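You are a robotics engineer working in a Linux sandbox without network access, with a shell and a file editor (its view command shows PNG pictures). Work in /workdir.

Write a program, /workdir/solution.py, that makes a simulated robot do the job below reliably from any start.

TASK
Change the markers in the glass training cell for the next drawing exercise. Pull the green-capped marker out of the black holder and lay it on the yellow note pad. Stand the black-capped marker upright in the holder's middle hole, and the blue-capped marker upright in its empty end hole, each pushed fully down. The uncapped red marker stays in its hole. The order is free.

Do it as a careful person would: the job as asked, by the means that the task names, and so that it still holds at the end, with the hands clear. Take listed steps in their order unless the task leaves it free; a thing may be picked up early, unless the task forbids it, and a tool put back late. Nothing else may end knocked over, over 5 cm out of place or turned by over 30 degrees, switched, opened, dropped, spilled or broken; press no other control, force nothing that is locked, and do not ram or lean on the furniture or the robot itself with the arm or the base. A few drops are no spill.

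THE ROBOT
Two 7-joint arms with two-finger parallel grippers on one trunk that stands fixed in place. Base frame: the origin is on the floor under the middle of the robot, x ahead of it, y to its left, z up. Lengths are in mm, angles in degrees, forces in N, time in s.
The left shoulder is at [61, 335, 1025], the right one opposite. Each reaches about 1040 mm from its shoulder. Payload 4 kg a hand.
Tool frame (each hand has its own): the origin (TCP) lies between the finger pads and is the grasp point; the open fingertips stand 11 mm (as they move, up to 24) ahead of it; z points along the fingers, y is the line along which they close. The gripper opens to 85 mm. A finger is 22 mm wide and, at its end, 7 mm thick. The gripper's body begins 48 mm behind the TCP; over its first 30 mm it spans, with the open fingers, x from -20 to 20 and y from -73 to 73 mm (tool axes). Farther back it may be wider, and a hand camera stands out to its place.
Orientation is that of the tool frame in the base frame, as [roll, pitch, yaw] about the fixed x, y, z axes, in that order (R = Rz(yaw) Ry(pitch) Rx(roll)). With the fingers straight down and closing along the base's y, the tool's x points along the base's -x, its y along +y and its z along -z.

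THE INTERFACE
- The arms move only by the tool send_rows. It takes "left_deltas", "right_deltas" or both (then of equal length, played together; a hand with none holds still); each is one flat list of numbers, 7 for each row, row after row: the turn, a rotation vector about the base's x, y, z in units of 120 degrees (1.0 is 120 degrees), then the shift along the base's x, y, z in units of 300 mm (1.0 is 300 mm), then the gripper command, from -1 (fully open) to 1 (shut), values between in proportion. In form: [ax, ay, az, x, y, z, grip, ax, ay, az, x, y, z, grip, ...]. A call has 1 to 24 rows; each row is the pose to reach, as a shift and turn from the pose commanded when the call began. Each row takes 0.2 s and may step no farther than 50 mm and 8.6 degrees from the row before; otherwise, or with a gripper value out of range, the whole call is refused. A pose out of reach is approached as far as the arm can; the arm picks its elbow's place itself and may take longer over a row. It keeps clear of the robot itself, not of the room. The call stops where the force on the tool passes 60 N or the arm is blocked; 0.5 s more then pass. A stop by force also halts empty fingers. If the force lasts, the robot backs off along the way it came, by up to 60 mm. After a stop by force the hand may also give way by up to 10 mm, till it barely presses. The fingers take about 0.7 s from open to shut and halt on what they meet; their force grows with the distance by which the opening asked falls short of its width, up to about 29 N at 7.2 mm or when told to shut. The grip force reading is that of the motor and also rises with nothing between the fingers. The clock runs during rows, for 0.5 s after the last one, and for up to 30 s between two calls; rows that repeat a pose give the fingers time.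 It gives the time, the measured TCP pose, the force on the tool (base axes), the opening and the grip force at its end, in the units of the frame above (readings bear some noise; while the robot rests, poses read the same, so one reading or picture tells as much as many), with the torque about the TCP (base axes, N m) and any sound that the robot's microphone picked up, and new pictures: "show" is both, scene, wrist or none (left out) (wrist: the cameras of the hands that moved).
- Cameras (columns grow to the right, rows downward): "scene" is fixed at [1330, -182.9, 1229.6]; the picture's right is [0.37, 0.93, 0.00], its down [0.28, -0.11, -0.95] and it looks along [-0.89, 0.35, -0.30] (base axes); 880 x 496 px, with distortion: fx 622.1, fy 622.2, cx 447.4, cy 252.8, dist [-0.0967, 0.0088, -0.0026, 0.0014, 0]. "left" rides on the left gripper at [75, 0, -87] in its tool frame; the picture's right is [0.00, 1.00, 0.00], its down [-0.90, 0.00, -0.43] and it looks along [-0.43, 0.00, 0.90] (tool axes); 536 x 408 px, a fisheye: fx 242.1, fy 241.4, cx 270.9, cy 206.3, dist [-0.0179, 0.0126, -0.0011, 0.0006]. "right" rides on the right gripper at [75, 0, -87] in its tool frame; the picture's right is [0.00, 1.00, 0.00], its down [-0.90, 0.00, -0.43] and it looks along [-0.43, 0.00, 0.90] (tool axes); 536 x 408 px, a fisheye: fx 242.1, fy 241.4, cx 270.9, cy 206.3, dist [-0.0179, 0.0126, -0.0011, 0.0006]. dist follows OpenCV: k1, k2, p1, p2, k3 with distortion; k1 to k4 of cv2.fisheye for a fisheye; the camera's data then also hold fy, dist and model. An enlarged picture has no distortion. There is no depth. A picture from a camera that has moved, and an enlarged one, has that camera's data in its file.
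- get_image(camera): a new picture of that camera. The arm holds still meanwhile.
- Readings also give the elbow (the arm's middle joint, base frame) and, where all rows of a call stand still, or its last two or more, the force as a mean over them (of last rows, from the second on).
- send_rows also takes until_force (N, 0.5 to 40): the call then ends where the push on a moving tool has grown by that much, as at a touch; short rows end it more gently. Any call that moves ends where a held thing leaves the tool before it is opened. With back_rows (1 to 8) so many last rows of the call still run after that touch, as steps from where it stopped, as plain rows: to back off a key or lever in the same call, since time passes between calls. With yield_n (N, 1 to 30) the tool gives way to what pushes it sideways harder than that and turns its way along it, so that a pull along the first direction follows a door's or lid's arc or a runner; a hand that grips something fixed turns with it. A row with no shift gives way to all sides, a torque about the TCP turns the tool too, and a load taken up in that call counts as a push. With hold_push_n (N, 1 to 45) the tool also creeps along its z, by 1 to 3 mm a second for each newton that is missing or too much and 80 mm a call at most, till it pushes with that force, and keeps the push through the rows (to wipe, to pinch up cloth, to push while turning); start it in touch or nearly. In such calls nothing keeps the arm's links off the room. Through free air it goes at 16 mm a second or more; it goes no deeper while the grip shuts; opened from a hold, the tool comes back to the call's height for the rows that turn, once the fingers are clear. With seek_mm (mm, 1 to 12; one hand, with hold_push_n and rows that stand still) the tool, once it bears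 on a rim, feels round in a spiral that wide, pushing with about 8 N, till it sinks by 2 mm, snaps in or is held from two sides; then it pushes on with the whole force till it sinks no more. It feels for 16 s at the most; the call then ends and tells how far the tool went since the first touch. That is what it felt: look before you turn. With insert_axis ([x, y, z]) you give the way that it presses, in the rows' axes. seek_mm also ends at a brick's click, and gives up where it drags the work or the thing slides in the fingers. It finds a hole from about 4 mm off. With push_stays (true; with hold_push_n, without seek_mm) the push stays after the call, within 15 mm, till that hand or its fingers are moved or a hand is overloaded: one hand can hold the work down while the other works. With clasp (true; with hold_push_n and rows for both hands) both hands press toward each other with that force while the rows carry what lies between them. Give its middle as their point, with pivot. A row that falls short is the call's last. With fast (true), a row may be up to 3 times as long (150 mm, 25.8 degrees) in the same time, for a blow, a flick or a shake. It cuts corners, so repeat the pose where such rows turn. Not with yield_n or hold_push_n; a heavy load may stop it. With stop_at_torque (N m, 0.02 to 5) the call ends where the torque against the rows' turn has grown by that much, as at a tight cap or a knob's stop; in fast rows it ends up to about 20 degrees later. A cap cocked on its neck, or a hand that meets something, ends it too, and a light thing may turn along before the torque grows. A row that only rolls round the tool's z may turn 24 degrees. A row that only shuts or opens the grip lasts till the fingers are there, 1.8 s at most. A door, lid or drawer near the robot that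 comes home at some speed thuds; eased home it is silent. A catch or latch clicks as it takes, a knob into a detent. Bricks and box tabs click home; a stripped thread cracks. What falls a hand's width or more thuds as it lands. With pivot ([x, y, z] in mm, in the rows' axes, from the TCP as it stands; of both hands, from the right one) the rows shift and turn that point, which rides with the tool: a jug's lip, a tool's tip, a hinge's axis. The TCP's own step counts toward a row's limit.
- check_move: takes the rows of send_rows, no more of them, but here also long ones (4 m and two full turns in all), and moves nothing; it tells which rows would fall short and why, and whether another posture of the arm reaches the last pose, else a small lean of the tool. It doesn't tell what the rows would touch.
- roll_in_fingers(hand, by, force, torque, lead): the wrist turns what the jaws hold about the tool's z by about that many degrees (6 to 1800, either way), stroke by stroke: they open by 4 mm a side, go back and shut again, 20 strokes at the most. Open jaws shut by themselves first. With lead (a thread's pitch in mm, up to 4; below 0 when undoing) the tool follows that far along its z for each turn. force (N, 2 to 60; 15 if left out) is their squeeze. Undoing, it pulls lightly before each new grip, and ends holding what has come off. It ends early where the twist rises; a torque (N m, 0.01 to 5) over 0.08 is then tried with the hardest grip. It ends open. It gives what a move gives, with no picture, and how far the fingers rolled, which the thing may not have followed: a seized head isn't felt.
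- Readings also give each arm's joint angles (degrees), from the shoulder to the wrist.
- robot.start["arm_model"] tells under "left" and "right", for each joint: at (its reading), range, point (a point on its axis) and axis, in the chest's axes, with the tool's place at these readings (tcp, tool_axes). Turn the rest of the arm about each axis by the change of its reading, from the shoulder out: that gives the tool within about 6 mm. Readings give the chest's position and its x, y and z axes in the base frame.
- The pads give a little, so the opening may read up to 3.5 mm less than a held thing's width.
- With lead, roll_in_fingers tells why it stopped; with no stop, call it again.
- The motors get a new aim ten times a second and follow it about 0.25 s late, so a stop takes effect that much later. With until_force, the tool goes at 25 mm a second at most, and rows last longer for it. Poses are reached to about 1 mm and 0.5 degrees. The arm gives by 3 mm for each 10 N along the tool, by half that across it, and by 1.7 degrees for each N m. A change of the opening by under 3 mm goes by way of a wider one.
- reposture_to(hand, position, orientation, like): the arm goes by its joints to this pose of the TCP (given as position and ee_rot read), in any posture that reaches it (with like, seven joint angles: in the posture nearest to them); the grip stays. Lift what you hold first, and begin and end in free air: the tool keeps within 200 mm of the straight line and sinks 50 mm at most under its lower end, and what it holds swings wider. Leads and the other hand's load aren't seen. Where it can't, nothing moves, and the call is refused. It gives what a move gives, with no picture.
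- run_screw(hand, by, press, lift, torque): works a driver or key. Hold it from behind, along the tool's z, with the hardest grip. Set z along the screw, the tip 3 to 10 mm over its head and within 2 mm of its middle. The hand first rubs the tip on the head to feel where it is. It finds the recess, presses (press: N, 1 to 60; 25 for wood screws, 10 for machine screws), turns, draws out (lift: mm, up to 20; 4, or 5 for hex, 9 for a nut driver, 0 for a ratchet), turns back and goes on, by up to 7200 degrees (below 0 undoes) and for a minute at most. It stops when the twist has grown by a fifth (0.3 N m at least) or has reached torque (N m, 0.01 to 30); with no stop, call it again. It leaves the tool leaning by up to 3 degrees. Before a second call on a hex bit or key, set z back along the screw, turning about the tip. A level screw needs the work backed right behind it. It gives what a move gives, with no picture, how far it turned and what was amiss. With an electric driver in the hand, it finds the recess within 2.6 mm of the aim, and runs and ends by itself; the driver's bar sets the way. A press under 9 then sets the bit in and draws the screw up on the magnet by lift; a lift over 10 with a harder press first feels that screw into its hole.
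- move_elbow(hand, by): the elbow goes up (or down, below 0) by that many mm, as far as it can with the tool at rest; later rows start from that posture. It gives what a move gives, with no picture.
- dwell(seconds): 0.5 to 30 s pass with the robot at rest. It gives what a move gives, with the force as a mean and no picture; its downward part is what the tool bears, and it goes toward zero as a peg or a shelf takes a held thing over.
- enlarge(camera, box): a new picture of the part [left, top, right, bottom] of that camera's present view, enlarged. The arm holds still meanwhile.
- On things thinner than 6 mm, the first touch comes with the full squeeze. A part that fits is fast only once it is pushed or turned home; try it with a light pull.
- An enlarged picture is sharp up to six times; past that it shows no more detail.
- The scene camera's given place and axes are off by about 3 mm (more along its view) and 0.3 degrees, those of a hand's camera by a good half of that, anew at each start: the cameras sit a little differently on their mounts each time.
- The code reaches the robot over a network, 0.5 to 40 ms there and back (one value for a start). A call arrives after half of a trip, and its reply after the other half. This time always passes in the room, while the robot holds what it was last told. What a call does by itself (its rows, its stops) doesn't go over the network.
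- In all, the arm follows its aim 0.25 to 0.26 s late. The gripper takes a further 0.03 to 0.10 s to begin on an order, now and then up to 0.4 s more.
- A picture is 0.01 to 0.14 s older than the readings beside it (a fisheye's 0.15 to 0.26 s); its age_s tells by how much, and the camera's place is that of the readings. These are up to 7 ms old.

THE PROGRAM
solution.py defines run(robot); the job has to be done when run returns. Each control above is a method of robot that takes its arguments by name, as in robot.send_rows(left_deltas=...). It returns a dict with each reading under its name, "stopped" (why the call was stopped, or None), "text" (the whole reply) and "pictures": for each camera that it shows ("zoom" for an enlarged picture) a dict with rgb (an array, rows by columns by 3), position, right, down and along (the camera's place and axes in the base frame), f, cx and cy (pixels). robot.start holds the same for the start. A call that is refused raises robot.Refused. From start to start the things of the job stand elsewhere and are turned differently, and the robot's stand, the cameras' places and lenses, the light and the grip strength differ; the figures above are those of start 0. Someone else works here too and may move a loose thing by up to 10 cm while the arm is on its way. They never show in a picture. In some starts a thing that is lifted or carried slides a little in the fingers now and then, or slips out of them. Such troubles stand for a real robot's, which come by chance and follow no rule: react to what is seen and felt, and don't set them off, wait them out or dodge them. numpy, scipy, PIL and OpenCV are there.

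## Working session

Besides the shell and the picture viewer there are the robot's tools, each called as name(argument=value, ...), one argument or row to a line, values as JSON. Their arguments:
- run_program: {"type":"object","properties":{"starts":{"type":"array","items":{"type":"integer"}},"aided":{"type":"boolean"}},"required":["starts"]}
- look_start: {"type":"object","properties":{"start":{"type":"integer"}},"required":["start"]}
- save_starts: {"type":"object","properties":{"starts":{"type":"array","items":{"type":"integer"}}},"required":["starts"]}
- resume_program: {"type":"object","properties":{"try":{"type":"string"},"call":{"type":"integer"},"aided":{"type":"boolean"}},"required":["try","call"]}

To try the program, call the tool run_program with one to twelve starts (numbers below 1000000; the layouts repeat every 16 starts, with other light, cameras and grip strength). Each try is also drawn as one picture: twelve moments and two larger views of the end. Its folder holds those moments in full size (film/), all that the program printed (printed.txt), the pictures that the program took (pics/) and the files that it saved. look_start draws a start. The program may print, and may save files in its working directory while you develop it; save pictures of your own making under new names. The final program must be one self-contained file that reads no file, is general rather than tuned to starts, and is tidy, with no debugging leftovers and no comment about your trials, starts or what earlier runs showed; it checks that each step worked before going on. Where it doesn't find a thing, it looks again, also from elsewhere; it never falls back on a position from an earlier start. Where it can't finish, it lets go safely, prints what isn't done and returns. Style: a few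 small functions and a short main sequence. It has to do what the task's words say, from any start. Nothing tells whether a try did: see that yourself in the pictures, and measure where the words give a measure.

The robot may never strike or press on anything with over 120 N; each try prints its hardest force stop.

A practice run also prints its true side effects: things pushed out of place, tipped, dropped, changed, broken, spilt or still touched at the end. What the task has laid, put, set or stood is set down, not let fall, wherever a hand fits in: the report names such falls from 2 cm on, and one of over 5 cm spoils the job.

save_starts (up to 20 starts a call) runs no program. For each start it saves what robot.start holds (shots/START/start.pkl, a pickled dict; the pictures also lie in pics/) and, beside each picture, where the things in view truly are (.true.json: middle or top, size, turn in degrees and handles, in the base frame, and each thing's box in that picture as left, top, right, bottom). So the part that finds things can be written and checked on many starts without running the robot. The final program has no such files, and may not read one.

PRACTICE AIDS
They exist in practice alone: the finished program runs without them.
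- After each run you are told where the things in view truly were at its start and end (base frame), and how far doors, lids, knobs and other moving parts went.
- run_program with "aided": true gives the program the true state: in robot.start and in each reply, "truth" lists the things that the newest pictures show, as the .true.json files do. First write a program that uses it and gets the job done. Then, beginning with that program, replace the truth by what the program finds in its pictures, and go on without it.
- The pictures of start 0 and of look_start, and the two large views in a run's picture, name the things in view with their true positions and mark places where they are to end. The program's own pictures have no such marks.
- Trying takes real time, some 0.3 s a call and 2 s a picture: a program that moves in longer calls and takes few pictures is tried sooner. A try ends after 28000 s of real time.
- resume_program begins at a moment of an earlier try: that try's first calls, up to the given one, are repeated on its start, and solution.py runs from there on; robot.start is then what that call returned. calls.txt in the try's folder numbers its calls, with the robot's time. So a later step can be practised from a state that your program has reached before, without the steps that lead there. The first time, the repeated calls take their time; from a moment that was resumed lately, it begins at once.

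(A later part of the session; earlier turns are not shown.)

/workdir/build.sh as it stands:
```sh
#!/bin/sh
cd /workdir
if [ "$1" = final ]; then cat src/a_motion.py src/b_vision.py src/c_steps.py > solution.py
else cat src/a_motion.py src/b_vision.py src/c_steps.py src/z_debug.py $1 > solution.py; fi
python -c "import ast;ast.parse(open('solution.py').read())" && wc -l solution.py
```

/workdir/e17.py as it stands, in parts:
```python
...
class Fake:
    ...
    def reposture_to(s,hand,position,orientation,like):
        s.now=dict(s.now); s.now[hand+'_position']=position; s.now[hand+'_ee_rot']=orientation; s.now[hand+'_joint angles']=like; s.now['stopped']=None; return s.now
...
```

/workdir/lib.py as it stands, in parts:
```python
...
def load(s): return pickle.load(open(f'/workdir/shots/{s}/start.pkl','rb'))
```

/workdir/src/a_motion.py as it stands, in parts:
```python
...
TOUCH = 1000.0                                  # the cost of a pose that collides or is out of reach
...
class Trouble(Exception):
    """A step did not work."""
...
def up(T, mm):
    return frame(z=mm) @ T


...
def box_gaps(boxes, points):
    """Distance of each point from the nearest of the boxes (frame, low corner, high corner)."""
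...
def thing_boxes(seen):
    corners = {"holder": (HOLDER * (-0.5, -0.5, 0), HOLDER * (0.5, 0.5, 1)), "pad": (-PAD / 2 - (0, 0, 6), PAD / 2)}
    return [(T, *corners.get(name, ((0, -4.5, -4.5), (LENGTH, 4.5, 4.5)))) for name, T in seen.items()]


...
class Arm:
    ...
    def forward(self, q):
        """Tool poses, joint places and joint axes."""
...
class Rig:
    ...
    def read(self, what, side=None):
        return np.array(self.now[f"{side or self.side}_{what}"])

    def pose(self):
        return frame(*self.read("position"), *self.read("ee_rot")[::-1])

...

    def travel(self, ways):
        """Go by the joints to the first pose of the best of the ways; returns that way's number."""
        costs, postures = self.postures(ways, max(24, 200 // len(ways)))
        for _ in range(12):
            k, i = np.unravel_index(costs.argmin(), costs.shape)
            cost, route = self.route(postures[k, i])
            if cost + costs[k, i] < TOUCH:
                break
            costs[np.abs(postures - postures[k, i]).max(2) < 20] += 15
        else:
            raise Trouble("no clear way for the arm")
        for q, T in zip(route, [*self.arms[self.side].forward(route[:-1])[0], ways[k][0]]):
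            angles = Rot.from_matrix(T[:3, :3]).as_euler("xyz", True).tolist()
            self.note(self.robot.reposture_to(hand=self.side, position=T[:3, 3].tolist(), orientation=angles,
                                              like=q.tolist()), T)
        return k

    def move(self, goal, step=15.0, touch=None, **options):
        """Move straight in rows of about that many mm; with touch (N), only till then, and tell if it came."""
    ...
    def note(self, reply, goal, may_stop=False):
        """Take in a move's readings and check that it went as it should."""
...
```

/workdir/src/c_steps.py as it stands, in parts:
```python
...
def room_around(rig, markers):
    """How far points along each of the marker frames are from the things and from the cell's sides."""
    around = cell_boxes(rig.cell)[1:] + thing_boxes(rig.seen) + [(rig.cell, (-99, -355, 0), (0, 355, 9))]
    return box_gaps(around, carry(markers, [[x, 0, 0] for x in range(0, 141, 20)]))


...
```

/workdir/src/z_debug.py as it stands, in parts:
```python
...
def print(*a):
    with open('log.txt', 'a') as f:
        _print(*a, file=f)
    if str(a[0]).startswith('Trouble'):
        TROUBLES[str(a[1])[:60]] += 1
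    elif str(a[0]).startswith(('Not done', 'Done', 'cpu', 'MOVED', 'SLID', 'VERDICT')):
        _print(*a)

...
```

```bash
cd /workdir; cat src/b_vision.py; cat src/z_debug.py; cat src/v_side.py
```

```text
# ---------------------------------------------------------------- seeing

def project(picture, points):
    """Pixel columns and rows of points, and whether the camera's own hand leaves them in view."""
    axes = np.array([picture["right"], picture["down"], picture["along"]])
    x, y, z = np.moveaxis((points - picture["position"]) @ axes.T, -1, 0)
    r, k = np.hypot(x, y) + 1e-6, picture.get("dist", np.zeros(4))
    angle = np.arctan2(r, z)
    if picture.get("model") == "fisheye":
        scale = angle * np.polyval([*k[3::-1], 1], angle ** 2) / r
    else:
        slope = np.tan(np.minimum(angle, 1.2))
        scale = slope * np.polyval([k[1], k[0], 1], slope ** 2) / r
    free = (picture.get("model") != "fisheye") | (y < 0.09 * z) | ((np.abs(x) < 0.09 * z) & (y < 0.62 * z))
    return picture["f"] * scale * x + picture["cx"], picture.get("fy", picture["f"]) * scale * y + picture["cy"], free


def tint(picture, colour):
    """A map of the picture that is about 1 on the colour and 0 on white."""
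    rgb = picture["rgb"].astype(np.float32)
    rgb = rgb / rgb[rgb.min(2) >= np.percentile(rgb.min(2), 85)].mean(0) + 0.03
    (r, g, b), least, most = np.moveaxis(rgb, 2, 0), rgb.min(2), rgb.max(2)
    return {"white": np.minimum(least, 1) ** 2,
            "dark": -np.log(most) / 1.5,
            "black": np.maximum(-np.log(most) / 1.5 - 1.3 * (most - least) / (most + 0.1), 0),
            "blue": np.maximum(1.6 * (b - np.maximum(r, g)) / (b + 0.1), 0),
            "green": np.maximum(1.6 * np.minimum(g - r, 3 * (g - b)) / (g + 0.1), 0),
            "red": 1.6 * (r - np.maximum(g, b)) / (r + 0.1),
            "yellow": 3 * (g - b - np.abs(r - g)) / (g + 0.1),
            "paper": 4 * (np.minimum(r, g) - b) / (g + 0.1) * np.clip(4 * (g - 0.35), 0, 1)}[colour]


def sample(picture, plane, points, anywhere=False):
    """The map's values at points of the room; nan where they are out of view."""
    column, row, free = project(picture, points)
    return np.where(free | anywhere, map_coordinates(plane, [row, column], order=1, cval=np.nan), np.nan)


def overlay(plan, near, far, half, yaw, filled=True):
    """At each place of a plan, its mean over a turned rectangle, or along the three nearer sides of it."""
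    reach = int(np.hypot(max(far, -near), half)) + 3
    corners = carry(frame(reach, reach, 0, yaw), [[far, half, 0], [near, half, 0], [near, -half, 0], [far, -half, 0]])
    shape, stencil = [np.int32(16 * corners[:, :2])], np.zeros((2 * reach + 1,) * 2, np.uint8)
    if filled:
        cv2.fillPoly(stencil, shape, 255, cv2.LINE_AA, 4)
    else:
        cv2.polylines(stencil, shape, False, 255, 1, cv2.LINE_AA, 4)
    return cv2.filter2D(plan, -1, stencil / stencil.sum())


def find_cell(pictures):
    """The cell's frame (middle of its front rail, x inward), from its white floor and the rails' yellow strips."""
    x, y = np.meshgrid(np.arange(100, 1400, 5), np.arange(-1100, 1100, 5))
    yellow, white = ([np.nan_to_num(sample(p, tint(p, colour), np.dstack([x, y, 0 * x + FLOOR + 4]), True))
                      for p in pictures] for colour in ("yellow", "white"))
    strips = np.mean([cv2.morphologyEx(m, cv2.MORPH_TOPHAT, np.ones((4, 4))).clip(0, 0.6) for m in yellow], 0)
    found = []
    for yaw in np.arange(-75, 76, 1.5):
        scores = overlay(strips, 0, 70, 66, yaw, filled=False) * overlay(np.mean(white, 0), 0, 70, 66, yaw)
        found.append((scores.max(), x.flat[scores.argmax()], y.flat[scores.argmax()], yaw))
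    score, x, y, yaw = max(found)
    return frame(x, y, FLOOR, yaw) if score > 0.04 else None


def find_pad(pictures, cell):
    """The pad's frame. Glare may bleach its paper, so its binding, its shaded sides and its plain face count too."""
    x, y = np.meshgrid(np.arange(-90, 450, 3), np.arange(-390, 390, 3))
    points, bulge, lines = carry(cell, np.dstack([x, y, 0 * x + PAD_TOP])), 0, 0
    for picture in pictures:
        paper, dark = (sample(picture, tint(picture, colour), points) for colour in ("paper", "dark"))
        slope = np.nan_to_num(np.gradient(cv2.GaussianBlur(paper, (5, 5), 1)))
        slope /= np.hypot(np.hypot(*slope), 0.04)
        bulge -= np.gradient(slope[0], axis=0) + np.gradient(slope[1], axis=1)      # sums to the edges around an area
        lines += np.tanh(10 * cv2.morphologyEx(np.nan_to_num(dark), cv2.MORPH_TOPHAT, np.ones((4, 4))))
    scores = np.array([13.5 * overlay(bulge, -33.3, 33.3, 22.2, yaw) + 1.3 * overlay(bulge, 28.7, 33.3, 22.2, yaw)
                       + 0.5 * overlay(lines, -34.3, 34.3, 23.2, yaw, filled=False)
                       - 2 * overlay(lines, -31, 26, 20, yaw) for yaw in range(0, 360, 3)])
    scores[:, (x < 30) | (x > 330) | (np.abs(y) > 250)] = 0
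    turn, *at = np.unravel_index(scores.argmax(), scores.shape)
    x, y, elsewhere = x[tuple(at)], y[tuple(at)], np.hypot(x - x[tuple(at)], y - y[tuple(at)]) > 30
    return cell @ frame(x, y, PAD_TOP, 3 * turn) if scores.max() - scores[:, elsewhere].max() > 0.4 else None


def edges(points, across):
    """Pairs of points just inside and just outside of an outline."""
    points, across = np.broadcast_arrays(np.array(points, float), np.array(across, float))
    return np.stack([points - across, points + across], 1)


def marker_edges(gap, standing=False):
    """The edges of a marker's coloured parts, with z toward the camera."""
    rings = [(CAP, -1, CAP_RADIUS), (BAND[1], 1, RADIUS), (BAND[0], -1, RADIUS)] + [(PLUG, 1, RADIUS)] * (not standing)
    flanks = [(x, CAP_RADIUS) for x in range(106, 140, 8)] + [(np.mean(BAND), RADIUS)] + [(9, 5)] * (not standing)
    arc = (-0.6, -0.2, 0.2, 0.6)
    return np.concatenate(
        [edges([[x, r * np.sin(a), r * np.cos(a)] for a in arc], [gap * sign, 0, 0]) for x, sign, r in rings]
        + [edges([[x, side * r, 0] for x, r in flanks], [0, side * gap, 0]) for side in (-1, 1)])


def box_edges(size, gap):
    """The upper and lower edges of a box that stands on the origin."""
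    outline = [(t, s, 0, s) for t in np.linspace(-0.85, 0.85, 7) for s in (-1, 1)]
    outline += [(s, t, s, 0) for t in np.linspace(-0.75, 0.75, 4) for s in (-1, 1)]
    return np.concatenate([edges([[x * size[0] / 2, y * size[1] / 2, z] for x, y, _, _ in outline],
                                 [[gap * u, gap * v, gap * w] for _, _, u, v in outline])
                           for z, w in ((0, -1), (size[2], 1))])


def ring_edges(radius, gap):
    around = np.array([[np.cos(a), np.sin(a), 0] for a in np.arange(24) * np.pi / 12])
    return edges(radius * around, gap * around)


def matcher(picture, colour, pairs):
    """A function that tells, up to 1, how well edges of that colour fit at given frames."""
    plane = tint(picture, colour)

    def match(T):
        seen = sample(picture, plane, carry(T, pairs.reshape(-1, 3)))
        return np.nansum(np.tanh(2 * (seen[:, ::2] - seen[:, 1::2])), 1) / len(pairs)
    return match


def fit(match, place, seeds, spread, least):
    """The frame place(*values) that matches best, searched for around the seeds; None if it scores under least."""
    seeds = np.array(seeds, float).reshape(-1, len(spread))
    if not len(seeds):
        return None
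    for k in range(14):
        scores = np.concatenate([match(place(*part.T)) for part in np.array_split(seeds, len(seeds) // 4000 + 1)])
        best = seeds[np.argsort(-scores)[:25]]
        scatter = rng.normal(size=(500, len(spread))) * spread * 0.78 ** k
        seeds = np.r_[best, best[rng.integers(len(best), size=500)] + scatter]
    return place(*best[0]) if scores.max() > least else None


def grid(*ranges):
    return np.mgrid[ranges].reshape(len(ranges), -1).T


def seeds_of(picture, colour, cell, height, step):
    """Places in the cell at that height that show the colour, each with every yaw."""
    spots = grid(np.s_[-20:420:step], np.s_[-330:330:step], np.s_[height:height + 1])
    spots = spots[sample(picture, tint(picture, colour), carry(cell, spots)) > 0.3, :2]
    return np.c_[np.repeat(spots, 60, 0), np.tile(np.arange(0, 360, 6), len(spots))]


def find_holder(picture, cell):
    """The holder's frame: a black box with the red marker standing in it."""
    body = matcher(picture, "dark", box_edges(HOLDER, 2))
    red = matcher(picture, "red", np.array([[[HOLE_X["red"], 0, z], [HOLE_X["red"] + x, y, z]] for z in (123, 140, 148)
                                            for x, y in ((10, 0), (-10, 0), (0, 10), (0, -10))]))
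    return fit(lambda T: 1.6 * body(T) + 0.3 * red(T),
               lambda x, y, yaw: cell @ frame(x, y, 0, yaw) @ frame(-HOLE_X["red"]),
               seeds_of(picture, "red", cell, 123, 3), (4, 4, 4), 0.72)


def over_pad(pad, points, margin=0.0):
    return (np.abs(carry(inv(pad), points)[..., :2]) < PAD[:2] / 2 - margin).all(-1)


def find_lying(picture, colour, cell, pad, least):
    """The frame of the marker of that colour where it lies on the floor or on the pad."""
    def place(x, y, yaw):
        T = cell @ frame(x, y, RADIUS, yaw) @ frame(-120)
        return T if pad is None else up(T, PAD_TOP * over_pad(pad, carry(T, [[GRIP_AT, 0, 0]]))[..., 0])
    seeds = seeds_of(picture, colour, cell, RADIUS, 3.5)
    return fit(matcher(picture, colour, marker_edges(2.7)), place, seeds, (3, 3, 3), least)


def find_standing(picture, colour, holder):
    """The frame of the marker of that colour if it stands in one of the holes, where it may lean a little."""
    holes = carry(holder, [[HOLE_X[name], 0, HOLDER[2]] for name in ("end", "middle")])
    away = holes - picture["position"]
    upright = frame(*holes.T, np.degrees(np.arctan2(away[:, 1], away[:, 0])), -90)
    parts = matcher(picture, colour, np.r_[marker_edges(1.3, True), marker_edges(2.7, True)])

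    def match(T):
        astray = np.linalg.norm(carry(T, [[HOLE_DEPTH, 0, 0]]) - holes, axis=-1).min(1)
        return parts(T) - (astray / 35) ** 2 - 2 * (1 - T[:, 2, 0])

    def place(k, y, z, yaw, pitch):
        return upright[np.int32(k)] @ frame(0, y, z, yaw, pitch) @ frame(-HOLE_DEPTH)
    seeds = grid(np.s_[0:2], *[np.s_[-9:10:3]] * 2, *[np.s_[-12:13:2]] * 2)
    return fit(match, place, seeds, (0, 2, 2, 1.5, 1.5), 0.52)


def find_hole(picture, hole):
    """The frame of an empty hole near where it is expected."""
    return fit(matcher(picture, "dark", np.r_[ring_edges(7.5, 0.8), ring_edges(7.5, 2.5)]),
               lambda x, y: hole @ frame(x, y), grid(np.s_[-12:13:1.5], np.s_[-12:13:1.5]), (1, 1), 0.62)


def find_held(picture, colour, expected):
    """The frame of the marker in the fingers, where it may have slid lengthwise."""
    return fit(matcher(picture, colour, np.r_[marker_edges(1), marker_edges(2.5)]), lambda x, y: expected @ frame(x, y),
               grid(np.s_[-40:41:1], np.s_[-3:4:1]), (1, 0.5), 0.4)


# ================================================================ debug layer (development builds only)
import inspect, pickle, time
np.set_printoptions(precision=1, suppress=True, linewidth=220)
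import collections
SHOTS, DBG, TROUBLES = [], {}, collections.Counter()
_print = print


def print(*a):
    with open('log.txt', 'a') as f:
        _print(*a, file=f)
    if str(a[0]).startswith('Trouble'):
        TROUBLES[str(a[1])[:60]] += 1
    elif str(a[0]).startswith(('Not done', 'Done', 'cpu', 'MOVED', 'SLID', 'VERDICT')):
        _print(*a)

_SKIP = {'_where', 'call', 'note', 'wrapped', 'run', '_run', '<module>', '<lambda>', '_run_code', '_run_module_as_main', 'attempt'}


def _where():
    return '/'.join(f.function for f in inspect.stack(0)[::-1] if f.function not in _SKIP)


def _true(truth, colour):
    for t in truth or []:
        if t['name'] == colour + ' marker':
            caps = np.array([c['centre'] for c in truth if c['name'] == 'marker cap'] or [[0, 0, 0]])
            d = caps - t['centre']
            d = d[np.argmin(abs(np.linalg.norm(d, axis=1) - 56))]
            if abs(np.linalg.norm(d) - 56) < 3:
                d = d / np.linalg.norm(d)
                return np.array([t['centre'] - 66 * d, t['centre'] + 74 * d])


LAST = {}


def _watch(r, rig):
    for t in r.get('truth') or []:
        n = t['name']
        if n in ('green marker', 'black marker', 'blue marker', 'red marker', 'note pad', 'black marker holder', 'practice block', 'peg board'):
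            v = np.array(t['centre'], float)
            busy = rig is not None and rig.colour and n.startswith(rig.colour + ' marker') and 'holder' not in n and (rig.grip == SHUT or DBG['n'] - DBG.get('shut', -9) < 3)
            if n in LAST and not busy and np.abs(v - LAST[n][0]).max() > 6:
                print('MOVED', n, LAST[n][0], v, f"#{LAST[n][1]}-{DBG['n']}")
            LAST[n] = v, DBG['n']
            if (e := _true(r['truth'], n.split()[0])) is not None and n.endswith('marker'):
                LAST[n + ' ends'] = e
    if rig is not None and rig.grip == SHUT:
        DBG['shut'] = DBG['n']


class Spy:
    def __init__(self, robot):
        self._r, self.start, self.Refused = robot, robot.start, robot.Refused
        DBG['truth'], DBG['n'] = robot.start.get('truth'), 0

    def __getattr__(self, name):
        def call(**k):
            r = getattr(self._r, name)(**k)
            DBG['n'] += 1
            rig = DBG.get('rig')
            DBG['truth'] = r.get('truth')
            _watch(r, rig)
            if rig is None:
                return r
            s = rig.side
            if name in ('get_image', 'enlarge'):
                pic = list(r['pictures'].values())[0]
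                SHOTS.append(dict(tag=_where(), pic=pic, tool=rig.pose(), truth=r.get('truth'), held=rig.held, seen=dict(rig.seen),
                                  cell=rig.cell, q=rig.read('joint angles'), colour=getattr(rig, 'colour', None)))
                pickle.dump(SHOTS, open('shots.pkl', 'wb'))
                print(f"#{DBG['n']} SHOT {len(SHOTS) - 1} {_where()}", [(t['name'][:9], t['centre']) for t in r.get('truth') or [] if t['name'] in ('green marker', 'black marker', 'blue marker', 'note pad', 'black marker holder') and 'centre' in t])
            elif name != 'dwell':
                T = frame(*r[s + '_position'], *r[s + '_ee_rot'][::-1])
                extra = ''
                if rig.held is not None and (ends := _true(r.get('truth'), rig.colour)) is not None:
                    extra = f"inhand {carry(inv(T @ DBG.get('held0', rig.held)), ends).ravel() - [0, 0, 0, 140, 0, 0]}"
                    if _where().endswith('insert/move') and (h := [t for t in r['truth'] if t['name'] == 'black marker holder']):
                        H = frame(*h[0]['centre'][:2], FLOOR, h[0]['yaw'] + 179.6)
                        extra += f" tail-hole {carry(inv(hole_of(H, JOBS[rig.colour])), ends[:1])[0]}"
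                print(f"#{DBG['n']} t{r['clock']:.0f} {_where()} p{np.array(r[s + '_position'])} F{np.array(r[s + '_contact_force'])} w{r[s + '_grip_width']} {'q%s' % np.int32(r[s + '_joint angles']) if name == 'reposture_to' else ''} {extra} {(r['stopped'] or '')[:150]}",
                      r['text'][r['text'].find('sound'):][:80] if 'sound' in r['text'] else '')
            return r
        return call


def _wrap(name, after):
    inner = globals()[name]

    def wrapped(*a, **k):
        out = inner(*a, **k)
        after(out, *a, **k)
        return out
    globals()[name] = wrapped


def _marker_log(kind):
    def after(T, picture, colour, *a):
        ends = _true(DBG.get('truth'), colour)
        if T is not None or kind != 'standing':
            print('    ', kind, colour, f"score {DBG['score']:.2f}", None if T is None else carry(T, [[0, 0, 0], [140, 0, 0]]).ravel(),
                  '' if T is None or ends is None else f"ERR {(carry(T, [[0, 0, 0], [140, 0, 0]]) - ends).ravel()}",
                  f"vs grip {carry(inv(DBG['rig'].pose() @ DBG['held0']) @ T, [[0, 0, 0], [140, 0, 0]]).ravel() - [0, 0, 0, 140, 0, 0]}" if kind == 'held' and T is not None else '')
    return after


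def _thing_log(kind):
    def after(T, *a):
        print('    ', kind, f"score {DBG['score']:.2f}", None if T is None else (T[:3, 3], round(np.degrees(np.arctan2(T[1, 0], T[0, 0])), 1)))
    return after


_fit = fit


def fit(match, place, seeds, spread, least):
    T = _fit(match, place, seeds, spread, -9)
    DBG['score'] = 0 if T is None else match(T[None])[0]
    return T if DBG['score'] > least else None


for _k in ('lying', 'standing', 'held'):
    _wrap('find_' + _k, _marker_log(_k))
for _k in ('holder', 'pad', 'hole'):
    _wrap('find_' + _k, _thing_log(_k))
_wrap('find_cell', lambda T, *a: print('cell', None if T is None else (T[:3, 3], np.degrees(np.arctan2(T[1, 0], T[0, 0])).round(1))))
_wrap('best_stroke', lambda out, rig, marker: print('STROKE', 'tip', (inv(marker) @ out[0][0][1] @ frame(z=24))[:2, 3], 'shift', (out[0][0][2] - out[0][0][1])[:2, 3], 'axis', out[0][0][1][:3, 2] * 100))
_take = take


def take(rig, colour, grip):
    DBG['held0'] = inv(grip)
    print('TAKE', colour, round(np.degrees(np.arcsin(-grip[2, 0]))), f"@{grip[0, 3]:.0f}{'r' if grip[1, 1] > 0 else ''}")
    return _take(rig, colour, grip)


_init = Rig.__init__


def _rig_init(self, *a):
    DBG['rig'] = self
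    _init(self, *a)


Rig.__init__ = _rig_init
_run = run


def run(robot):
    _run(Spy(robot))
    if LAST:
        tilt = {c: np.degrees(np.arccos(np.clip(np.diff(LAST[c + ' marker ends'], axis=0)[0, 2] / 140, -1, 1))).round(1) for c in ('black', 'blue', 'red') if c + ' marker ends' in LAST}
        print('VERDICT tilt', *[f'{c} {v}' for c, v in tilt.items()], 'green-pad', LAST['green marker'][0] - LAST['note pad'][0])
    print('cpu', round(time.process_time()), dict(TROUBLES))


# ================================================================ practice harness: put markers against the holder's side
_transfer, _ranked = transfer, ranked_strokes


def transfer(rig, colour):
    global ranked_strokes
    luck = DBG.setdefault('luck', np.random.default_rng(int(rig.robot.start['pictures']['scene']['rgb'].sum())))
    if colour in DBG.setdefault('spoilt', []) or colour == 'green':
        return _transfer(rig, colour)
    x = luck.uniform(-10, 35)
    places = rig.seen['holder'] @ frame(x, -100, RADIUS, [0, 180]) @ frame(-70)
    places = places[luck.permutation(2)]
    for place in places:
        grip = best_grip(rig, MIDDLE_GRIPS, turned(rig.seen[colour]), place[None])
        if grip is not None:
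            break
    take(rig, colour, grip)
    lay(rig, place[None])
    DBG['spoilt'].append(colour)
    survey(rig)
    local = inv(rig.seen['holder']) @ rig.seen[colour] @ frame(70)
    s, gap = np.sign(local[0, 0]), -30 - RADIUS - local[1, 3]
    ranked_strokes = lambda rig, marker: np.array([(70, -27 * s, 0, s * (gap + 27 - k)) for k in (14, 17, 20, 24, 28)])
    try:
        nudge(rig, colour)
    finally:
        ranked_strokes = _ranked
    survey(rig)
    _print('SIDE', colour, carry(inv(rig.seen['holder']) @ rig.seen[colour], ENDS)[:, :2].ravel() if colour in rig.seen else None)
    return False
```

```bash
cd /workdir; cat lg.sh; ls runs | tail -20; grep -n -E "^#(45[5-9]|46[0-9]|47[0-9]|48[0-9]) |STROKE|MOVED|TAKE|SIDE" runs/023_start128/log.txt | cut -c1-260 | tail -70
```

```text
#!/bin/sh
# lg.sh run : compact log
grep -v -e '/travel ' -e '^ *leans' runs/$1/log.txt | sed -e 's/stopped in row \([0-9]*\).*force on the tool changed.*/TOUCH \1/' -e 's/np.float64//' -e "s/SHOT \([0-9]*\) \([a-z_/]*\) .*/SHOT \1 \2/" -e 's/transfer\///' | cut -c1-190
018_start210
018_start211
019_start1000
019_start1001
019_start1002
019_start1003
019_start1004
019_start1005
019_start1006
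019_start1007
019_start212
019_start213
019_start214
019_start215
021_start1007
022_start1007
023_start128
023_start129
023_start130
023_start138
19:TAKE green 20 @72
57:TAKE black 30 @72
93:TAKE black 20 @72
130:TAKE black 20 @72
167:TAKE black 20 @72
205:TAKE black 20 @72
243:TAKE black -15 @72
283:STROKE tip [ 70. -32.] shift [ 1.1 76.4] axis [ 50.   -0.7 -86.6]
327:STROKE tip [120.   -6.3] shift [-89.9  -3.4] axis [ 49.1  24.3 -83.7]
352:TAKE black 0 @8
384:TAKE black 20 @72
428:TAKE blue -15 @72
457:STROKE tip [ 70. -32.] shift [-1.5 77.1] axis [ 50.    1.  -86.6]
489:STROKE tip [55.  -6.3] shift [-90.   -1.2] axis [ 25.6  25.3 -93.3]
514:STROKE tip [120.   -6.3] shift [-89.3  11.5] axis [ 28.9  21.5 -93.3]
531:#455 SHOT 49 survey/look [('green mar', [699.0, -76.0, 859.0]), ('note pad', [695.0, -80.0, 850.0]), ('black mar', [778.0, 289.0, 943.0]), ('blue mark', [714.0, 256.0, 851.0]), ('black mar', [788.0, 289.0, 876.0])]
532:#457 SHOT 50 survey/look [('green mar', [699.0, -76.0, 859.0]), ('note pad', [695.0, -80.0, 850.0]), ('black mar', [778.0, 289.0, 943.0]), ('blue mark', [714.0, 256.0, 851.0]), ('black mar', [788.0, 289.0, 876.0])]
538:#458 t881 transfer/transfer/nudge/fingers p[ 626.4   83.4 1094.8] F[-0.1 -0.3  0. ] w0.3    
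539:STROKE tip [70.  25.5] shift [ -4.7 -69.8] axis [ 71.8  13.5 -68.3]
540:#459 t884 transfer/transfer/nudge/travel p[ 646.  131. 1062.] F[-0.2 -0.1  0.6] w0.3 q[ 46  32  42  69 -15  64   0]   
541:#460 t886 transfer/transfer/nudge/travel p[ 665.2  180.5 1028.7] F[-0.6  0.5  0.5] w0.3 q[ 50  32  45  82 -10  46  -1]   
542:#461 t887 transfer/transfer/nudge/travel p[684.5 229.2 995.9] F[-0.2  0.4 -0.6] w0.3 q[53 34 50 95 -5 25 -2]   
543:#462 t889 transfer/transfer/nudge/travel p[703.2 277.7 962.7] F[-0.9  0.5 -1. ] w0.3 q[ 54  42  55 105  -2   4  -2]   
544:#463 t891 transfer/transfer/nudge/move p[705.2 277.  922. ] F[-14.1  -0.6  44.5] w0.3    
546:MOVED black marker [779. 289. 943.] [789. 294. 943.] #463-464
547:MOVED black marker holder [789. 289. 876.] [798. 293. 876.] #463-464
548:MOVED red marker [816. 288. 943.] [832. 293. 943.] #463-464
549:#464 t893 let_go/fingers p[704.6 277.9 892.9] F[-0.3  0.1  0.5] w31.8    
550:#465 t895 let_go/move p[704.  278.2 948.4] F[0.2 0.6 0.6] w31.8    
552:#466 t896 let_go/fingers p[704.  278.2 948.1] F[0.  0.  0.1] w31.8    
553:#467 t898 survey/travel p[670.1 217.8 996.7] F[ 0.   0.3 -0.1] w31.8 q[ 60  36  52  98   9  24 -16]   
554:#468 t900 survey/travel p[ 644.5  164.  1037.9] F[ 0.6  0.3 -0.4] w31.8 q[ 62  33  49  86  10  44 -21]   
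555:#469 t902 survey/travel p[ 631.3  120.2 1070. ] F[ 0.  -0.5 -0.8] w31.8 q[ 59  35  49  69  -3  64 -17]   
556:#470 t904 survey/travel p[ 626.7   83.4 1095.3] F[-0.4  0.3  0.1] w31.8 q[ 47  37  47  54 -24  82  -8]   
557:#472 SHOT 51 survey/look [('green mar', [699.0, -76.0, 859.0]), ('note pad', [695.0, -80.0, 850.0]), ('black mar', [787.0, 293.0, 943.0]), ('blue mark', [714.0, 256.0, 851.0]), ('black mar', [798.0, 293.0, 876.0])]
558:#474 SHOT 52 survey/look [('green mar', [699.0, -76.0, 859.0]), ('note pad', [695.0, -80.0, 850.0]), ('black mar', [787.0, 293.0, 943.0]), ('blue mark', [714.0, 256.0, 851.0]), ('black mar', [798.0, 293.0, 876.0])]
564:TAKE blue -15 @72
565:#475 t912 transfer/transfer/take/take/travel p[ 658.1  141.3 1050.5] F[ 0.4 -0.1 -0.4] w31.8 q[ 41  41  53  57 -34  81   2]   
566:#476 t913 transfer/transfer/take/take/travel p[ 689.9  198.4 1007. ] F[0.2 0.3 0.4] w31.8 q[ 38  48  63  60 -46  80  15]   
567:#477 t915 transfer/transfer/take/take/travel p[721.3 256.5 962.6] F[0.2 0.4 0. ] w31.8 q[ 34  55  72  64 -58  77  28]   
568:#479 SHOT 53 transfer/transfer/take/take/look [('green mar', [699.0, -76.0, 859.0]), ('note pad', [695.0, -80.0, 850.0]), ('black mar', [787.0, 293.0, 943.0]), ('blue mark', [714.0, 256.0, 851.0]), ('black mar', [798.0, 293.0, 876.0])]
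570:MOVED blue marker [714. 256. 851.] [713. 246. 851.] #479-480
571:MOVED black marker holder [798. 293. 876.] [798. 282. 876.] #479-480
572:MOVED red marker [832. 293. 943.] [824. 281. 943.] #479-480
573:#480 t918 transfer/transfer/take/take/move p[719.5 256.3 887.9] F[-1.7 -0.6 -1.2] w36.3    
574:#481 t919 transfer/transfer/take/take/move p[719.7 256.2 890.9] F[-2.8 -0.7  0.4] w33.9   stopped in row 1 (left hand): the force on the tool changed by as much as was asked; the commanded pose now lies on the row's line, as far along as th 
575:#482 t920 transfer/transfer/take/take/move p[720.6 257.4 892.2] F[-1.7 -0.4  0.2] w32.3    
577:#483 t921 let_go/fingers p[720.6 257.1 892.3] F[-0.6 -0.9  0.1] w31.9    
578:#484 t923 let_go/move p[720.4 257.3 948.2] F[-0.3  0.2  0.2] w32.3    
579:#485 t925 let_go/fingers p[720.3 256.9 947.7] F[0.2 0.7 0. ] w32.3    
580:#486 t928 survey/travel p[678.3 185.  984.5] F[-0.2 -0.1 -0.2] w32.3 q[ 45  52  57  55 -21  78  26]   
581:#487 t929 survey/travel p[ 646.9  130.3 1021.1] F[-0.3  0.8 -0.5] w32.3 q[ 54  52  57  51 -12  83  23]   
582:#488 t930 survey/travel p[ 631.    97.5 1057.6] F[ 0.5 -0.1  1.1] w32.3 q[ 55  47  57  51 -15  85  16]   
583:#489 t932 survey/travel p[ 626.3   83.7 1095.2] F[ 0.5 -0.2  1.1] w32.3 q[ 54  44  74  56 -47  89  12]   
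591:TAKE blue 0 @48
622:TAKE blue 20 @72
```

```bash
cd /workdir; grep -n -B8 -A2 "found no way" runs/023_start129/log.txt | cut -c1-220 | head -70; diff old/final_018.py <(cat src/a_motion.py src/b_vision.py src/c_steps.py)
```

```text
65-     lying black score 0.90 [640.5 368.4 850.8 597.5 235.1 850.8] ERR [-1.6  0.5  0.9 -1.9  0.6 -1.6] 
66-#57 t113 transfer/take/take/move p[618.  300.2 890.4] F[0.  0.3 0.2] w32.1    
67-#58 t118 transfer/take/take/move p[618.7 299.7 870.7] F[ 0.2 -0.1  0.1] w32.1   stopped in row 20 (left hand): the force on the tool changed by as much as was asked; the commanded pose now lies on the row's line, as f
68-#59 t118 transfer/take/take/move p[618.7 299.7 872.9] F[0.  0.6 0.1] w32.1    
69-#60 t120 transfer/take/take/fingers p[618.7 299.7 872.9] F[ 0.3 -0.1  0.3] w10.5    
70-#61 t122 transfer/take/take/move p[617.7 300.4 963.3] F[ 0.5  0.5 -0.3] w10.5  inhand [-1.  -0.6  0.7 -1.   0.9  0.7]  
71-#62 t124 transfer/lay/travel p[642.2 273.3 963.5] F[0.3 0.2 0.8] w10.5 q[31 34 10 88 41 53 69] inhand [-0.9 -0.1 -1.8 -1.   0.6  1.7]  
72-#63 t125 transfer/lay/travel p[667.4 251.  962.9] F[-0.2 -0.4 -0.3] w10.5 q[ 34  31  15 102  63  31  57] inhand [-1.  -0.5 -1.4 -1.   0.2  1.2]  
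73:Trouble: it found no way there; nothing moved
74-#64 t128 let_go/move p[ 667.2  251.2 1018. ] F[1.  0.9 0.1] w10.5  inhand [-1.2  0.1 -0.6 -1.2  0.6  2. ]  
75-#65 t130 let_go/lay/travel p[631.3 264.6 990.5] F[-1.3  0.1 -0.4] w10.0 q[31 28  9 94 42 47 77] inhand [-0.4  1.  -1.7 -0.5 -0.1  2. ]  
--
100-     lying black score 0.90 [631.  341.6 850.8 558.3 221.9 850.8] ERR [-1.1  1.1  0.9 -1.4  1.3 -1.6] 
101-#87 t170 transfer/take/take/move p[591.9 279.9 890. ] F[ 0.1  0.1 -0.7] w32.1    
102-#88 t174 transfer/take/take/move p[593.7 280.4 870.5] F[-0.5  0.1  1.4] w32.1   stopped in row 19 (left hand): the force on the tool changed by as much as was asked; the commanded pose now lies on the row's line, as 
103-#89 t175 transfer/take/take/move p[593.8 280.3 872.8] F[-0.3 -0.4 -0.2] w32.1    
104-#90 t176 transfer/take/take/fingers p[593.8 280.3 872.8] F[-1.   0.1 -0.1] w10.5    
105-#91 t178 transfer/take/take/move p[593.8 281.  962.3] F[0.2 0.5 0.6] w10.5  inhand [-0.  -0.   1.  -0.   0.3  0.5]  
106-#92 t181 transfer/lay/travel p[638.6 259.4 973.1] F[-0.2 -0.7  0.4] w10.5 q[34 30 14 94 41 43 85] inhand [-0.3  0.3 -1.6 -0.3 -0.5  0.9]  
107-#93 t183 transfer/lay/travel p[676.9 242.5 979.7] F[ 0.3  0.8 -0.3] w10.5 q[ 40  29  25 106  67  18  72] inhand [-0.   1.   0.1 -0.  -0.5  1.3]  
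108:Trouble: it found no way there; nothing moved
109-#94 t185 let_go/move p[ 677.7  242.5 1035. ] F[-0.2 -0.9  0.5] w10.5  inhand [-0.   1.1 -0.3 -0.  -0.6  0.9]  
110-#95 t187 let_go/lay/travel p[ 650.   254.3 1010.8] F[ 0.4  0.2 -0.3] w10.5 q[32 25 13 96 42 38 92] inhand [-0.3 -0.6  0.2 -0.3  0.   0.8]  
--
137-     lying black score 0.89 [631.2 340.  850.8 558.8 220.2 850.8] ERR [-2.   1.5  0.9 -1.9  1.5 -1.6] 
138-#119 t232 transfer/take/take/move p[594.1 278.3 891.5] F[ 1.1 -0.6  0. ] w31.9    
139-#120 t236 transfer/take/take/move p[593.8 279.2 870.8] F[ 0.6 -0.2 -0.1] w31.9   stopped in row 20 (left hand): the force on the tool changed by as much as was asked; the commanded pose now lies on the row's line, as
140-#121 t237 transfer/take/take/move p[594.3 278.6 873.1] F[-0.2  0.5 -0.6] w31.9    
141-#122 t239 transfer/take/take/fingers p[594.3 278.6 873.1] F[ 0.8 -0.1  0.1] w10.5    
142-#123 t241 transfer/take/take/move p[594.1 278.3 963.6] F[ 0.4  0.2 -0.6] w10.5  inhand [ 0.4  1.3 -0.5  0.4 -1.3  1.5]  
143-#124 t243 transfer/lay/travel p[634.9 252.7 963. ] F[ 0.  -0.3  0. ] w10.5 q[32 31 12 91 37 47 79] inhand [ 0.5  2.  -0.4  0.4 -1.3  1.5]  
144-#125 t245 transfer/lay/travel p[672.2 233.6 963.4] F[-1.9 -0.3 -0.2] w10.5 q[ 37  31  18 103  64  26  59] inhand [ 0.4 -0.1  1.1  0.4 -0.5  0.2]  
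145:Trouble: it found no way there; nothing moved
146-#126 t248 let_go/move p[ 671.7  232.5 1018.3] F[-0.5 -0.1 -1.2] w10.5  inhand [ 0.   0.8  0.4 -0.  -1.   0.7]  
147-#127 t249 let_go/lay/travel p[ 647.   248.2 1000.4] F[ 0.6 -0.3 -0.5] w10.5 q[28 26  7 94 43 43 79] inhand [ 0.7  1.6 -0.2  0.7 -1.2  1.3]  
--
174-     lying black score 0.91 [631.4 339.4 850.8 558.8 219.7 850.8] ERR [-1.7  0.9  0.9 -2.   1.  -1.6] 
175-#151 t294 transfer/take/take/move p[595.3 277.7 891.7] F[ 0.4 -0.1  0.1] w32.2    
176-#152 t298 transfer/take/take/move p[593.7 277.6 870.6] F[-0.4  0.7  0.4] w32.2   stopped in row 20 (left hand): the force on the tool changed by as much as was asked; the commanded pose now lies on the row's line, as
177-#153 t299 transfer/take/take/move p[593.8 277.8 872.8] F[ 1.1 -0.3  0.8] w32.2    
178-#154 t300 transfer/take/take/fingers p[593.9 277.8 872.8] F[-0.6 -0.2 -0.4] w10.6    
179-#155 t302 transfer/take/take/move p[594.2 278.  962.3] F[-0.1  0.1  1.3] w10.6  inhand [-1.   1.1 -0.5 -1.1 -1.   2.2]  
180-#156 t304 transfer/lay/travel p[638.9 258.9 962.6] F[-0.5 -0.5  0.6] w10.6 q[36 31 19 94 34 42 78] inhand [-0.8  0.1 -0.8 -0.9 -0.2  1.9]  
181-#157 t306 transfer/lay/travel p[676.8 243.4 962. ] F[-1.  -0.4  0.1] w9.6 q[ 46  33  34 105  56  16  61] inhand [-0.6 -0.4 -0.6 -0.6  0.1  1.2]  
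182:Trouble: it found no way there; nothing moved
183-#158 t309 let_go/move p[ 676.9  244.5 1018.4] F[-0.6  0.5  0.5] w9.6  inhand [-0.7 -0.1  0.1 -0.7  0.2  1.7]  
184-#159 t311 let_go/lay/travel p[649.3 241.4 999.1] F[0.  0.2 0.1] w9.6 q[40 28 23 95 35 37 83] inhand [-0.8 -1.3 -0.9 -0.8 -0.3  1.6]  
--
211-     lying black score 0.91 [630.  301.9 850.8 557.4 182.2 850.8] ERR [-2.9  1.9  0.9 -1.4  0.9 -1.6] 
212-#183 t354 transfer/take/take/move p[592.1 241.  889.8] F[-0.1 -0.2  0.3] w32.1    
213-#184 t358 transfer/take/take/move p[593.1 240.2 870.6] F[-1.1 -0.3  1.3] w32.1   stopped in row 19 (left hand): the force on the tool changed by as much as was asked; the commanded pose now lies on the row's line, as
214-#185 t359 transfer/take/take/move p[593.  240.3 873.1] F[ 0.6 -0.1  0.2] w32.1    
215-#186 t360 transfer/take/take/fingers p[593.2 240.6 873. ] F[0.1 0.7 1. ] w10.2    
216-#187 t362 transfer/take/take/move p[591.9 240.7 962.2] F[0.5 0.7 0.4] w10.2  inhand [ 0.7  1.3 -1.2  0.7 -0.5  1.1]  
217-#188 t365 transfer/lay/travel p[621.2 232.9 962.4] F[-0.4 -0.5  0. ] w10.2 q[41 33 18 93 39 48 78] inhand [ 0.7 -0.3  0.3  0.7 -0.4  0.5]  
218-#189 t367 transfer/lay/travel p[649.9 228.6 962.4] F[-0.5  1.   0. ] w10.2 q[ 46  31  26 107  67  26  59] inhand [ 0.6  0.8 -0.4  0.6 -1.6  0.8]  
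219:Trouble: it found no way there; nothing moved
220-#190 t369 let_go/move p[ 650.5  228.6 1017.4] F[0. 0. 0.] w10.2  inhand [ 1.6  0.8  0.6  1.6 -0.5  0.7]  
221-#191 t371 let_go/lay/travel p[631.8 244.7 999.2] F[ 0.1 -0.2  0.1] w10.2 q[36 26 15 97 44 43 82] inhand [ 0.4  0.9 -0.6  0.3 -0.9  1.1]  
--
249-#215 t415 transfer/take/take/move p[595.  277.1 890.1] F[-0.8  0.6  0.5] w32.2    
250-#216 t420 transfer/take/take/move p[594.1 276.8 870.8] F[ 0.5 -0.6  0.5] w32.2   stopped in row 20 (left hand): the force on the tool changed by as much as was asked; the commanded pose now lies on the row's line, as
251-#217 t420 transfer/take/take/move p[593.2 277.3 872.9] F[-0.3  0.6 -0.1] w32.2    
252-#218 t422 transfer/take/take/fingers p[593.2 277.2 872.9] F[-0.3  0.   0. ] w10.1    
253-#219 t424 transfer/take/take/move p[594.9 278.1 962.4] F[0.9 0.1 0.4] w10.1  inhand [-0.7 -0.9 -0.4 -0.7  0.   1.9]  
254-#220 t426 transfer/lay/travel p[615.8 256.4 962.4] F[ 0.   0.1 -0.6] w10.1 q[35 36  9 87 42 60 84] inhand [-0.7 -0.5 -0.  -0.7 -0.3  1. ]  
255-#221 t428 transfer/lay/travel p[639.5 239.6 962.8] F[ 0.1 -1.1 -0.1] w10.1 q[41 37 11 98 67 53 67] inhand [-1.1 -0.6 -2.3 -1.1  0.2  1.8]  
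256-#222 t431 transfer/lay/travel p[668.  230.2 963.2] F[-0.4  0.3 -0.3] w10.1 q[ 35  27  21 111  99  11  51] inhand [-1.7 -0.2 -0.3 -1.7 -0.3  1.2]  
257:Trouble: it found no way there; nothing moved
258-#223 t434 let_go/move p[ 668.   230.4 1017.9] F[0.3 0.1 0.2] w10.1  inhand [-1.3 -0.  -1.9 -1.4 -0.1  1.8]  
20,21c20,21
< # Strokes (x, y, shift in x, shift in y) that push a lying marker along or across, in its frame.
< STROKES = np.array([(70 - 96 * s, 0, 70 * s, 0) for s in (-1, 1)]
---
> # Strokes (x, y, shift in x, shift in y) in a lying marker's frame: along on top of it, or across from beside it.
> STROKES = np.array([(70 + x * s, 0, 90 * s, 0) for x in (-50, -20, 15) for s in (-1, 1)]
220c220
<     def move(self, goal, step=15.0, touch=None):
---
>     def move(self, goal, step=15.0, touch=None, **options):
226c226,227
<         options = {"until_force": touch} if touch else {}
---
>         if touch:
>             options["until_force"] = touch
517c518
<     """The strokes that push the marker and nothing else, first those that gain it most room and reach."""
---
>     """The strokes that keep off the pad and gain the marker most room and reach, the best first."""
521c522
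<     tips = (marker @ frame(x + dx * share, y + dy * share, -RADIUS))[..., :3, 3]
---
>     tips = (marker @ frame(x + dx * share, y + dy * share))[..., :3, 3]
523,524c524
<     safe = box_gaps(thing_boxes(rig.seen), tips).min(0) > 12
<     safe &= room.min(1) >= min(15, room_around(rig, marker).min() - 2)
---
>     safe = ~over_pad(rig.seen["pad"], tips, -15).any(0) & (room.min(1) > min(15, room_around(rig, marker).min() - 6))
530,532c530,532
<     """The ways of the shut hand for the best stroke that it can make."""
<     lean, toward, spin = grid(np.s_[20:61:20], np.s_[0:360:30], np.s_[0:360:45]).T
<     hands = frame(0, 0, 4, toward, lean) @ frame(yaw=spin, roll=180) @ frame(z=-24)
---
>     """Ways of the shut hand, an edge of its tip square to the marker, for the best stroke; and if that is on top."""
>     roll, lean, spin, aside = grid(np.s_[-30:31:15], np.s_[-45:46:15], np.s_[0:360:90], np.s_[-5:6:5]).T
>     hands = frame(roll=roll) @ frame(0, aside, RADIUS, 0, lean) @ frame(yaw=spin, roll=180) @ frame(z=-24)
536c536
<         costs = rig.postures(ways, 8)[0].min(1) + lean
---
>         costs = rig.postures(ways, 6)[0].min(1) + 3 * np.abs(roll) + 3 * np.abs(aside) + 20 * (spin % 180 == 0)
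538c538
<             return ways[np.argsort(costs)[:6]]
---
>             return ways[np.argsort(costs)[:4]], y == 0
665c665
<     """Push a lying marker that the fingers can't grip toward open floor, with the shut fingertips."""
---
>     """Draw or push a lying marker that the fingers can't grip toward open floor, with the shut fingertips."""
668c668
<     ways = best_stroke(rig, rig.seen.pop(colour))
---
>     ways, on_top = best_stroke(rig, rig.seen.pop(colour))
670,673c670,676
<     rig.move(up(start, 25))
<     rig.move(up(start, -14), 1.2, touch=2)
<     rig.move(up(rig.aim, 2.5))
<     rig.move(stop @ inv(start) @ rig.aim, 4, touch=8)
---
>     rig.move(up(start, 20))
>     rig.move(up(start, -16), 1.5, touch=2)
>     if on_top:
>         rig.move(stop @ inv(start) @ rig.aim, 5, hold_push_n=4, insert_axis=[0, 0, -1])
>     else:
>         rig.move(up(rig.aim, 2.5))
>         rig.move(stop @ inv(start) @ rig.aim, 4, touch=8)
```

```bash
cd /workdir; mkdir -p old/src_023; cp src/*.py old/src_023/; python - <<'E'
import re
p='src/a_motion.py'; s=open(p).read()
old=s[s.index("    def travel(self, ways):"):s.index("    def move(self, goal")]
new='''    def follow(self, route, goal):
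        """Pass through the postures, the last one at the goal pose; tells if the robot took every leg."""
        for q, T in zip(route, [*self.arms[self.side].forward(route[:-1])[0], goal]):
            angles = Rot.from_matrix(T[:3, :3]).as_euler("xyz", True).tolist()
            try:
                self.note(self.robot.reposture_to(hand=self.side, position=T[:3, 3].tolist(), orientation=angles,
                                                  like=q.tolist()), T)
            except self.robot.Refused:
                return False
        return True

    def travel(self, ways):
        """Go by the joints to the first pose of the best of the ways; returns that way's number."""
        costs, postures = self.postures(ways, max(24, 200 // len(ways)))
        for _ in range(12):
            k, i = np.unravel_index(costs.argmin(), costs.shape)
            cost, route = self.route(postures[k, i])
            if cost + costs[k, i] < TOUCH and self.follow(route, ways[k][0]):
                return k
            costs[np.abs(postures - postures[k, i]).max(2) < 20] += 15
        raise Trouble("no clear way for the arm")

'''
s=s.replace(old,new); open(p,'w').write(s)
p='src/c_steps.py'; s=open(p).read()
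s=s.replace('''    """The strokes that keep off the pad and gain the marker most room and reach, the best first."""''',
 '''    """The strokes that keep off the other things and gain the marker most room and reach, the best first."""''')
s=s.replace('''room_around(rig, marker).min() - 6))
''','''room_around(rig, marker).min() - 6))
    safe &= (y == 0) | (box_gaps(thing_boxes(rig.seen), tips).min(0) > 18)
''')
s=s.replace('''    rig.move(up(start, 20))
    rig.move(up(start, -16), 1.5, touch=2)
''','''    if rig.move(up(start, 15), 4, touch=5):
        raise Trouble(f"something is in the way to the {colour} marker")
    rig.move(up(start, -16), 1.5, touch=2)
''')
s=s.replace('''insert_axis=[0, 0, -1])
''','''insert_axis=[0, 0, -1])
        rig.aim = rig.pose()
''')
open(p,'w').write(s)
p='src/z_debug.py'; s=open(p).read()
s=s.replace('''            r = getattr(self._r, name)(**k)
''','''            try:
                r = getattr(self._r, name)(**k)
            except self.Refused as e:
                print('Trouble:', 'REFUSED ' + str(e)[:40], np.int32(k.get('like', [0])), np.int32(k.get('position', [0])))
                raise
''')
s=s.replace("'attempt'}","'attempt', 'follow'}")
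open(p,'w').write(s)
E
./build.sh src/v_side.py; grep -n "the arm fell short" -B4 runs/023_start1*/log.txt | cut -c1-220 | head -40; python -c "
import pickle;s=pickle.load(open('shots/129/start.pkl','rb')) if __import__('os').path.exists('shots/129') else pickle.load(open('shots/0/start.pkl','rb'));print(s['arm_model']['left']['range'])"
```

```text
938 solution.py
runs/023_start128/log.txt-333-#287 t554 transfer/transfer/nudge/move p[835.  227.6 895.1] F[ 0.5 -0.5 -0.2] w0.0    
runs/023_start128/log.txt-334-#288 t558 transfer/transfer/nudge/move p[834.9 227.8 877.1] F[ 0.2 -1.   0. ] w0.0   stopped in row 15 (left hand): the force on the tool changed by as much as was asked; the commanded pose 
runs/023_start128/log.txt-335-#289 t562 transfer/transfer/nudge/move p[746.4 224.6 869.9] F[2.2 0.5 4.5] w0.0    
runs/023_start128/log.txt-336-#290 t565 transfer/transfer/nudge/move p[745.  224.6 957.3] F[-0.3 -0.6 -0.5] w0.0    
runs/023_start128/log.txt:337:Trouble: the arm fell short: None
--
runs/023_start128/log.txt-494-#423 t808 transfer/transfer/nudge/move p[760.8 234.  896.1] F[ 0.6 -0.3  0.7] w0.1    
runs/023_start128/log.txt-495-#424 t811 transfer/transfer/nudge/move p[761.  234.5 879.2] F[-0.5 -0.7 -0.1] w0.1   stopped in row 13 (left hand): the force on the tool changed by as much as was asked; the commanded pose 
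runs/023_start128/log.txt-496-#425 t815 transfer/transfer/nudge/move p[671.4 233.7 871.3] F[2.8 0.1 4.6] w0.1    
runs/023_start128/log.txt-497-#426 t818 transfer/transfer/nudge/move p[670.7 233.2 958.6] F[ 0.5 -0.2  1.1] w0.1    
runs/023_start128/log.txt:498:Trouble: the arm fell short: None
--
runs/023_start128/log.txt-519-#443 t850 transfer/transfer/nudge/move p[807.5 225.1 893.2] F[0.1 0.7 0.4] w0.0    
runs/023_start128/log.txt-520-#444 t853 transfer/transfer/nudge/move p[807.6 224.6 877.9] F[-0.7  0.3  1.4] w0.0   stopped in row 14 (left hand): the force on the tool changed by as much as was asked; the commanded pose 
runs/023_start128/log.txt-521-#445 t857 transfer/transfer/nudge/move p[719.1 235.5 871.8] F[ 1.8 -0.7  3.9] w0.0    
runs/023_start128/log.txt-522-#446 t860 transfer/transfer/nudge/move p[717.6 236.2 959.3] F[-0.8 -0.1 -0.5] w0.0    
runs/023_start128/log.txt:523:Trouble: the arm fell short: None
--
runs/023_start128/log.txt-541-#460 t886 transfer/transfer/nudge/travel p[ 665.2  180.5 1028.7] F[-0.6  0.5  0.5] w0.3 q[ 50  32  45  82 -10  46  -1]   
runs/023_start128/log.txt-542-#461 t887 transfer/transfer/nudge/travel p[684.5 229.2 995.9] F[-0.2  0.4 -0.6] w0.3 q[53 34 50 95 -5 25 -2]   
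runs/023_start128/log.txt-543-#462 t889 transfer/transfer/nudge/travel p[703.2 277.7 962.7] F[-0.9  0.5 -1. ] w0.3 q[ 54  42  55 105  -2   4  -2]   
runs/023_start128/log.txt-544-#463 t891 transfer/transfer/nudge/move p[705.2 277.  922. ] F[-14.1  -0.6  44.5] w0.3    
runs/023_start128/log.txt:545:Trouble: the arm fell short: None
--
runs/023_start128/log.txt-547-MOVED black marker holder [789. 289. 876.] [798. 293. 876.] #463-464
runs/023_start128/log.txt-548-MOVED red marker [816. 288. 943.] [832. 293. 943.] #463-464
runs/023_start128/log.txt-549-#464 t893 let_go/fingers p[704.6 277.9 892.9] F[-0.3  0.1  0.5] w31.8    
runs/023_start128/log.txt-550-#465 t895 let_go/move p[704.  278.2 948.4] F[0.2 0.6 0.6] w31.8    
runs/023_start128/log.txt:551:Trouble: the arm fell short: None
--
runs/023_start128/log.txt-668-#562 t1067 park/travel p[ 288.4  152.9 1145.2] F[-0.3 -1.   0.7] w32.3 q[38 -2  6 91 -4 93 89]   
runs/023_start128/log.txt-669-#563 t1070 park/travel p[ 220.1  200.  1150.5] F[0.4 0.1 0.3] w32.3 q[ 24 -14  -9  99  -2  95 116]   
runs/023_start128/log.txt-670-Done.
runs/023_start128/log.txt-671-VERDICT tilt black 9.7 blue 0.0 green-pad [4. 4. 9.]
runs/023_start128/log.txt:672:cpu 153 {'it found no way there; nothing moved': 5, 'the arm fell short: None': 5, 'the fingers did not get hold of the blue marker': 1}
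--
runs/023_start138/log.txt-126-#106 t200 transfer/transfer/nudge/move p[ 675.4 -353.6  896.6] F[0.8 0.3 0.9] w0.1    
runs/023_start138/log.txt-127-#107 t204 transfer/transfer/nudge/move p[ 674.9 -353.3  877.7] F[-0.2 -0.2  0.6] w0.1   stopped in row 15 (right hand): the force on the tool changed by as much as was asked; the commanded p
runs/023_start138/log.txt-128-#108 t208 transfer/transfer/nudge/move p[ 607.2 -294.7  871.1] F[ 1.6 -1.3  3.4] w0.1    
runs/023_start138/log.txt-129-#109 t211 transfer/transfer/nudge/move p[ 606.5 -294.4  959. ] F[ 0.3 -0.1  0.3] w0.1    
[[-175.0, 175.0], [-126.0, 126.0], [-175.0, 175.0], [2.0, 145.0], [-175.0, 175.0], [-117.0, 117.0], [-175.0, 175.0]]
```

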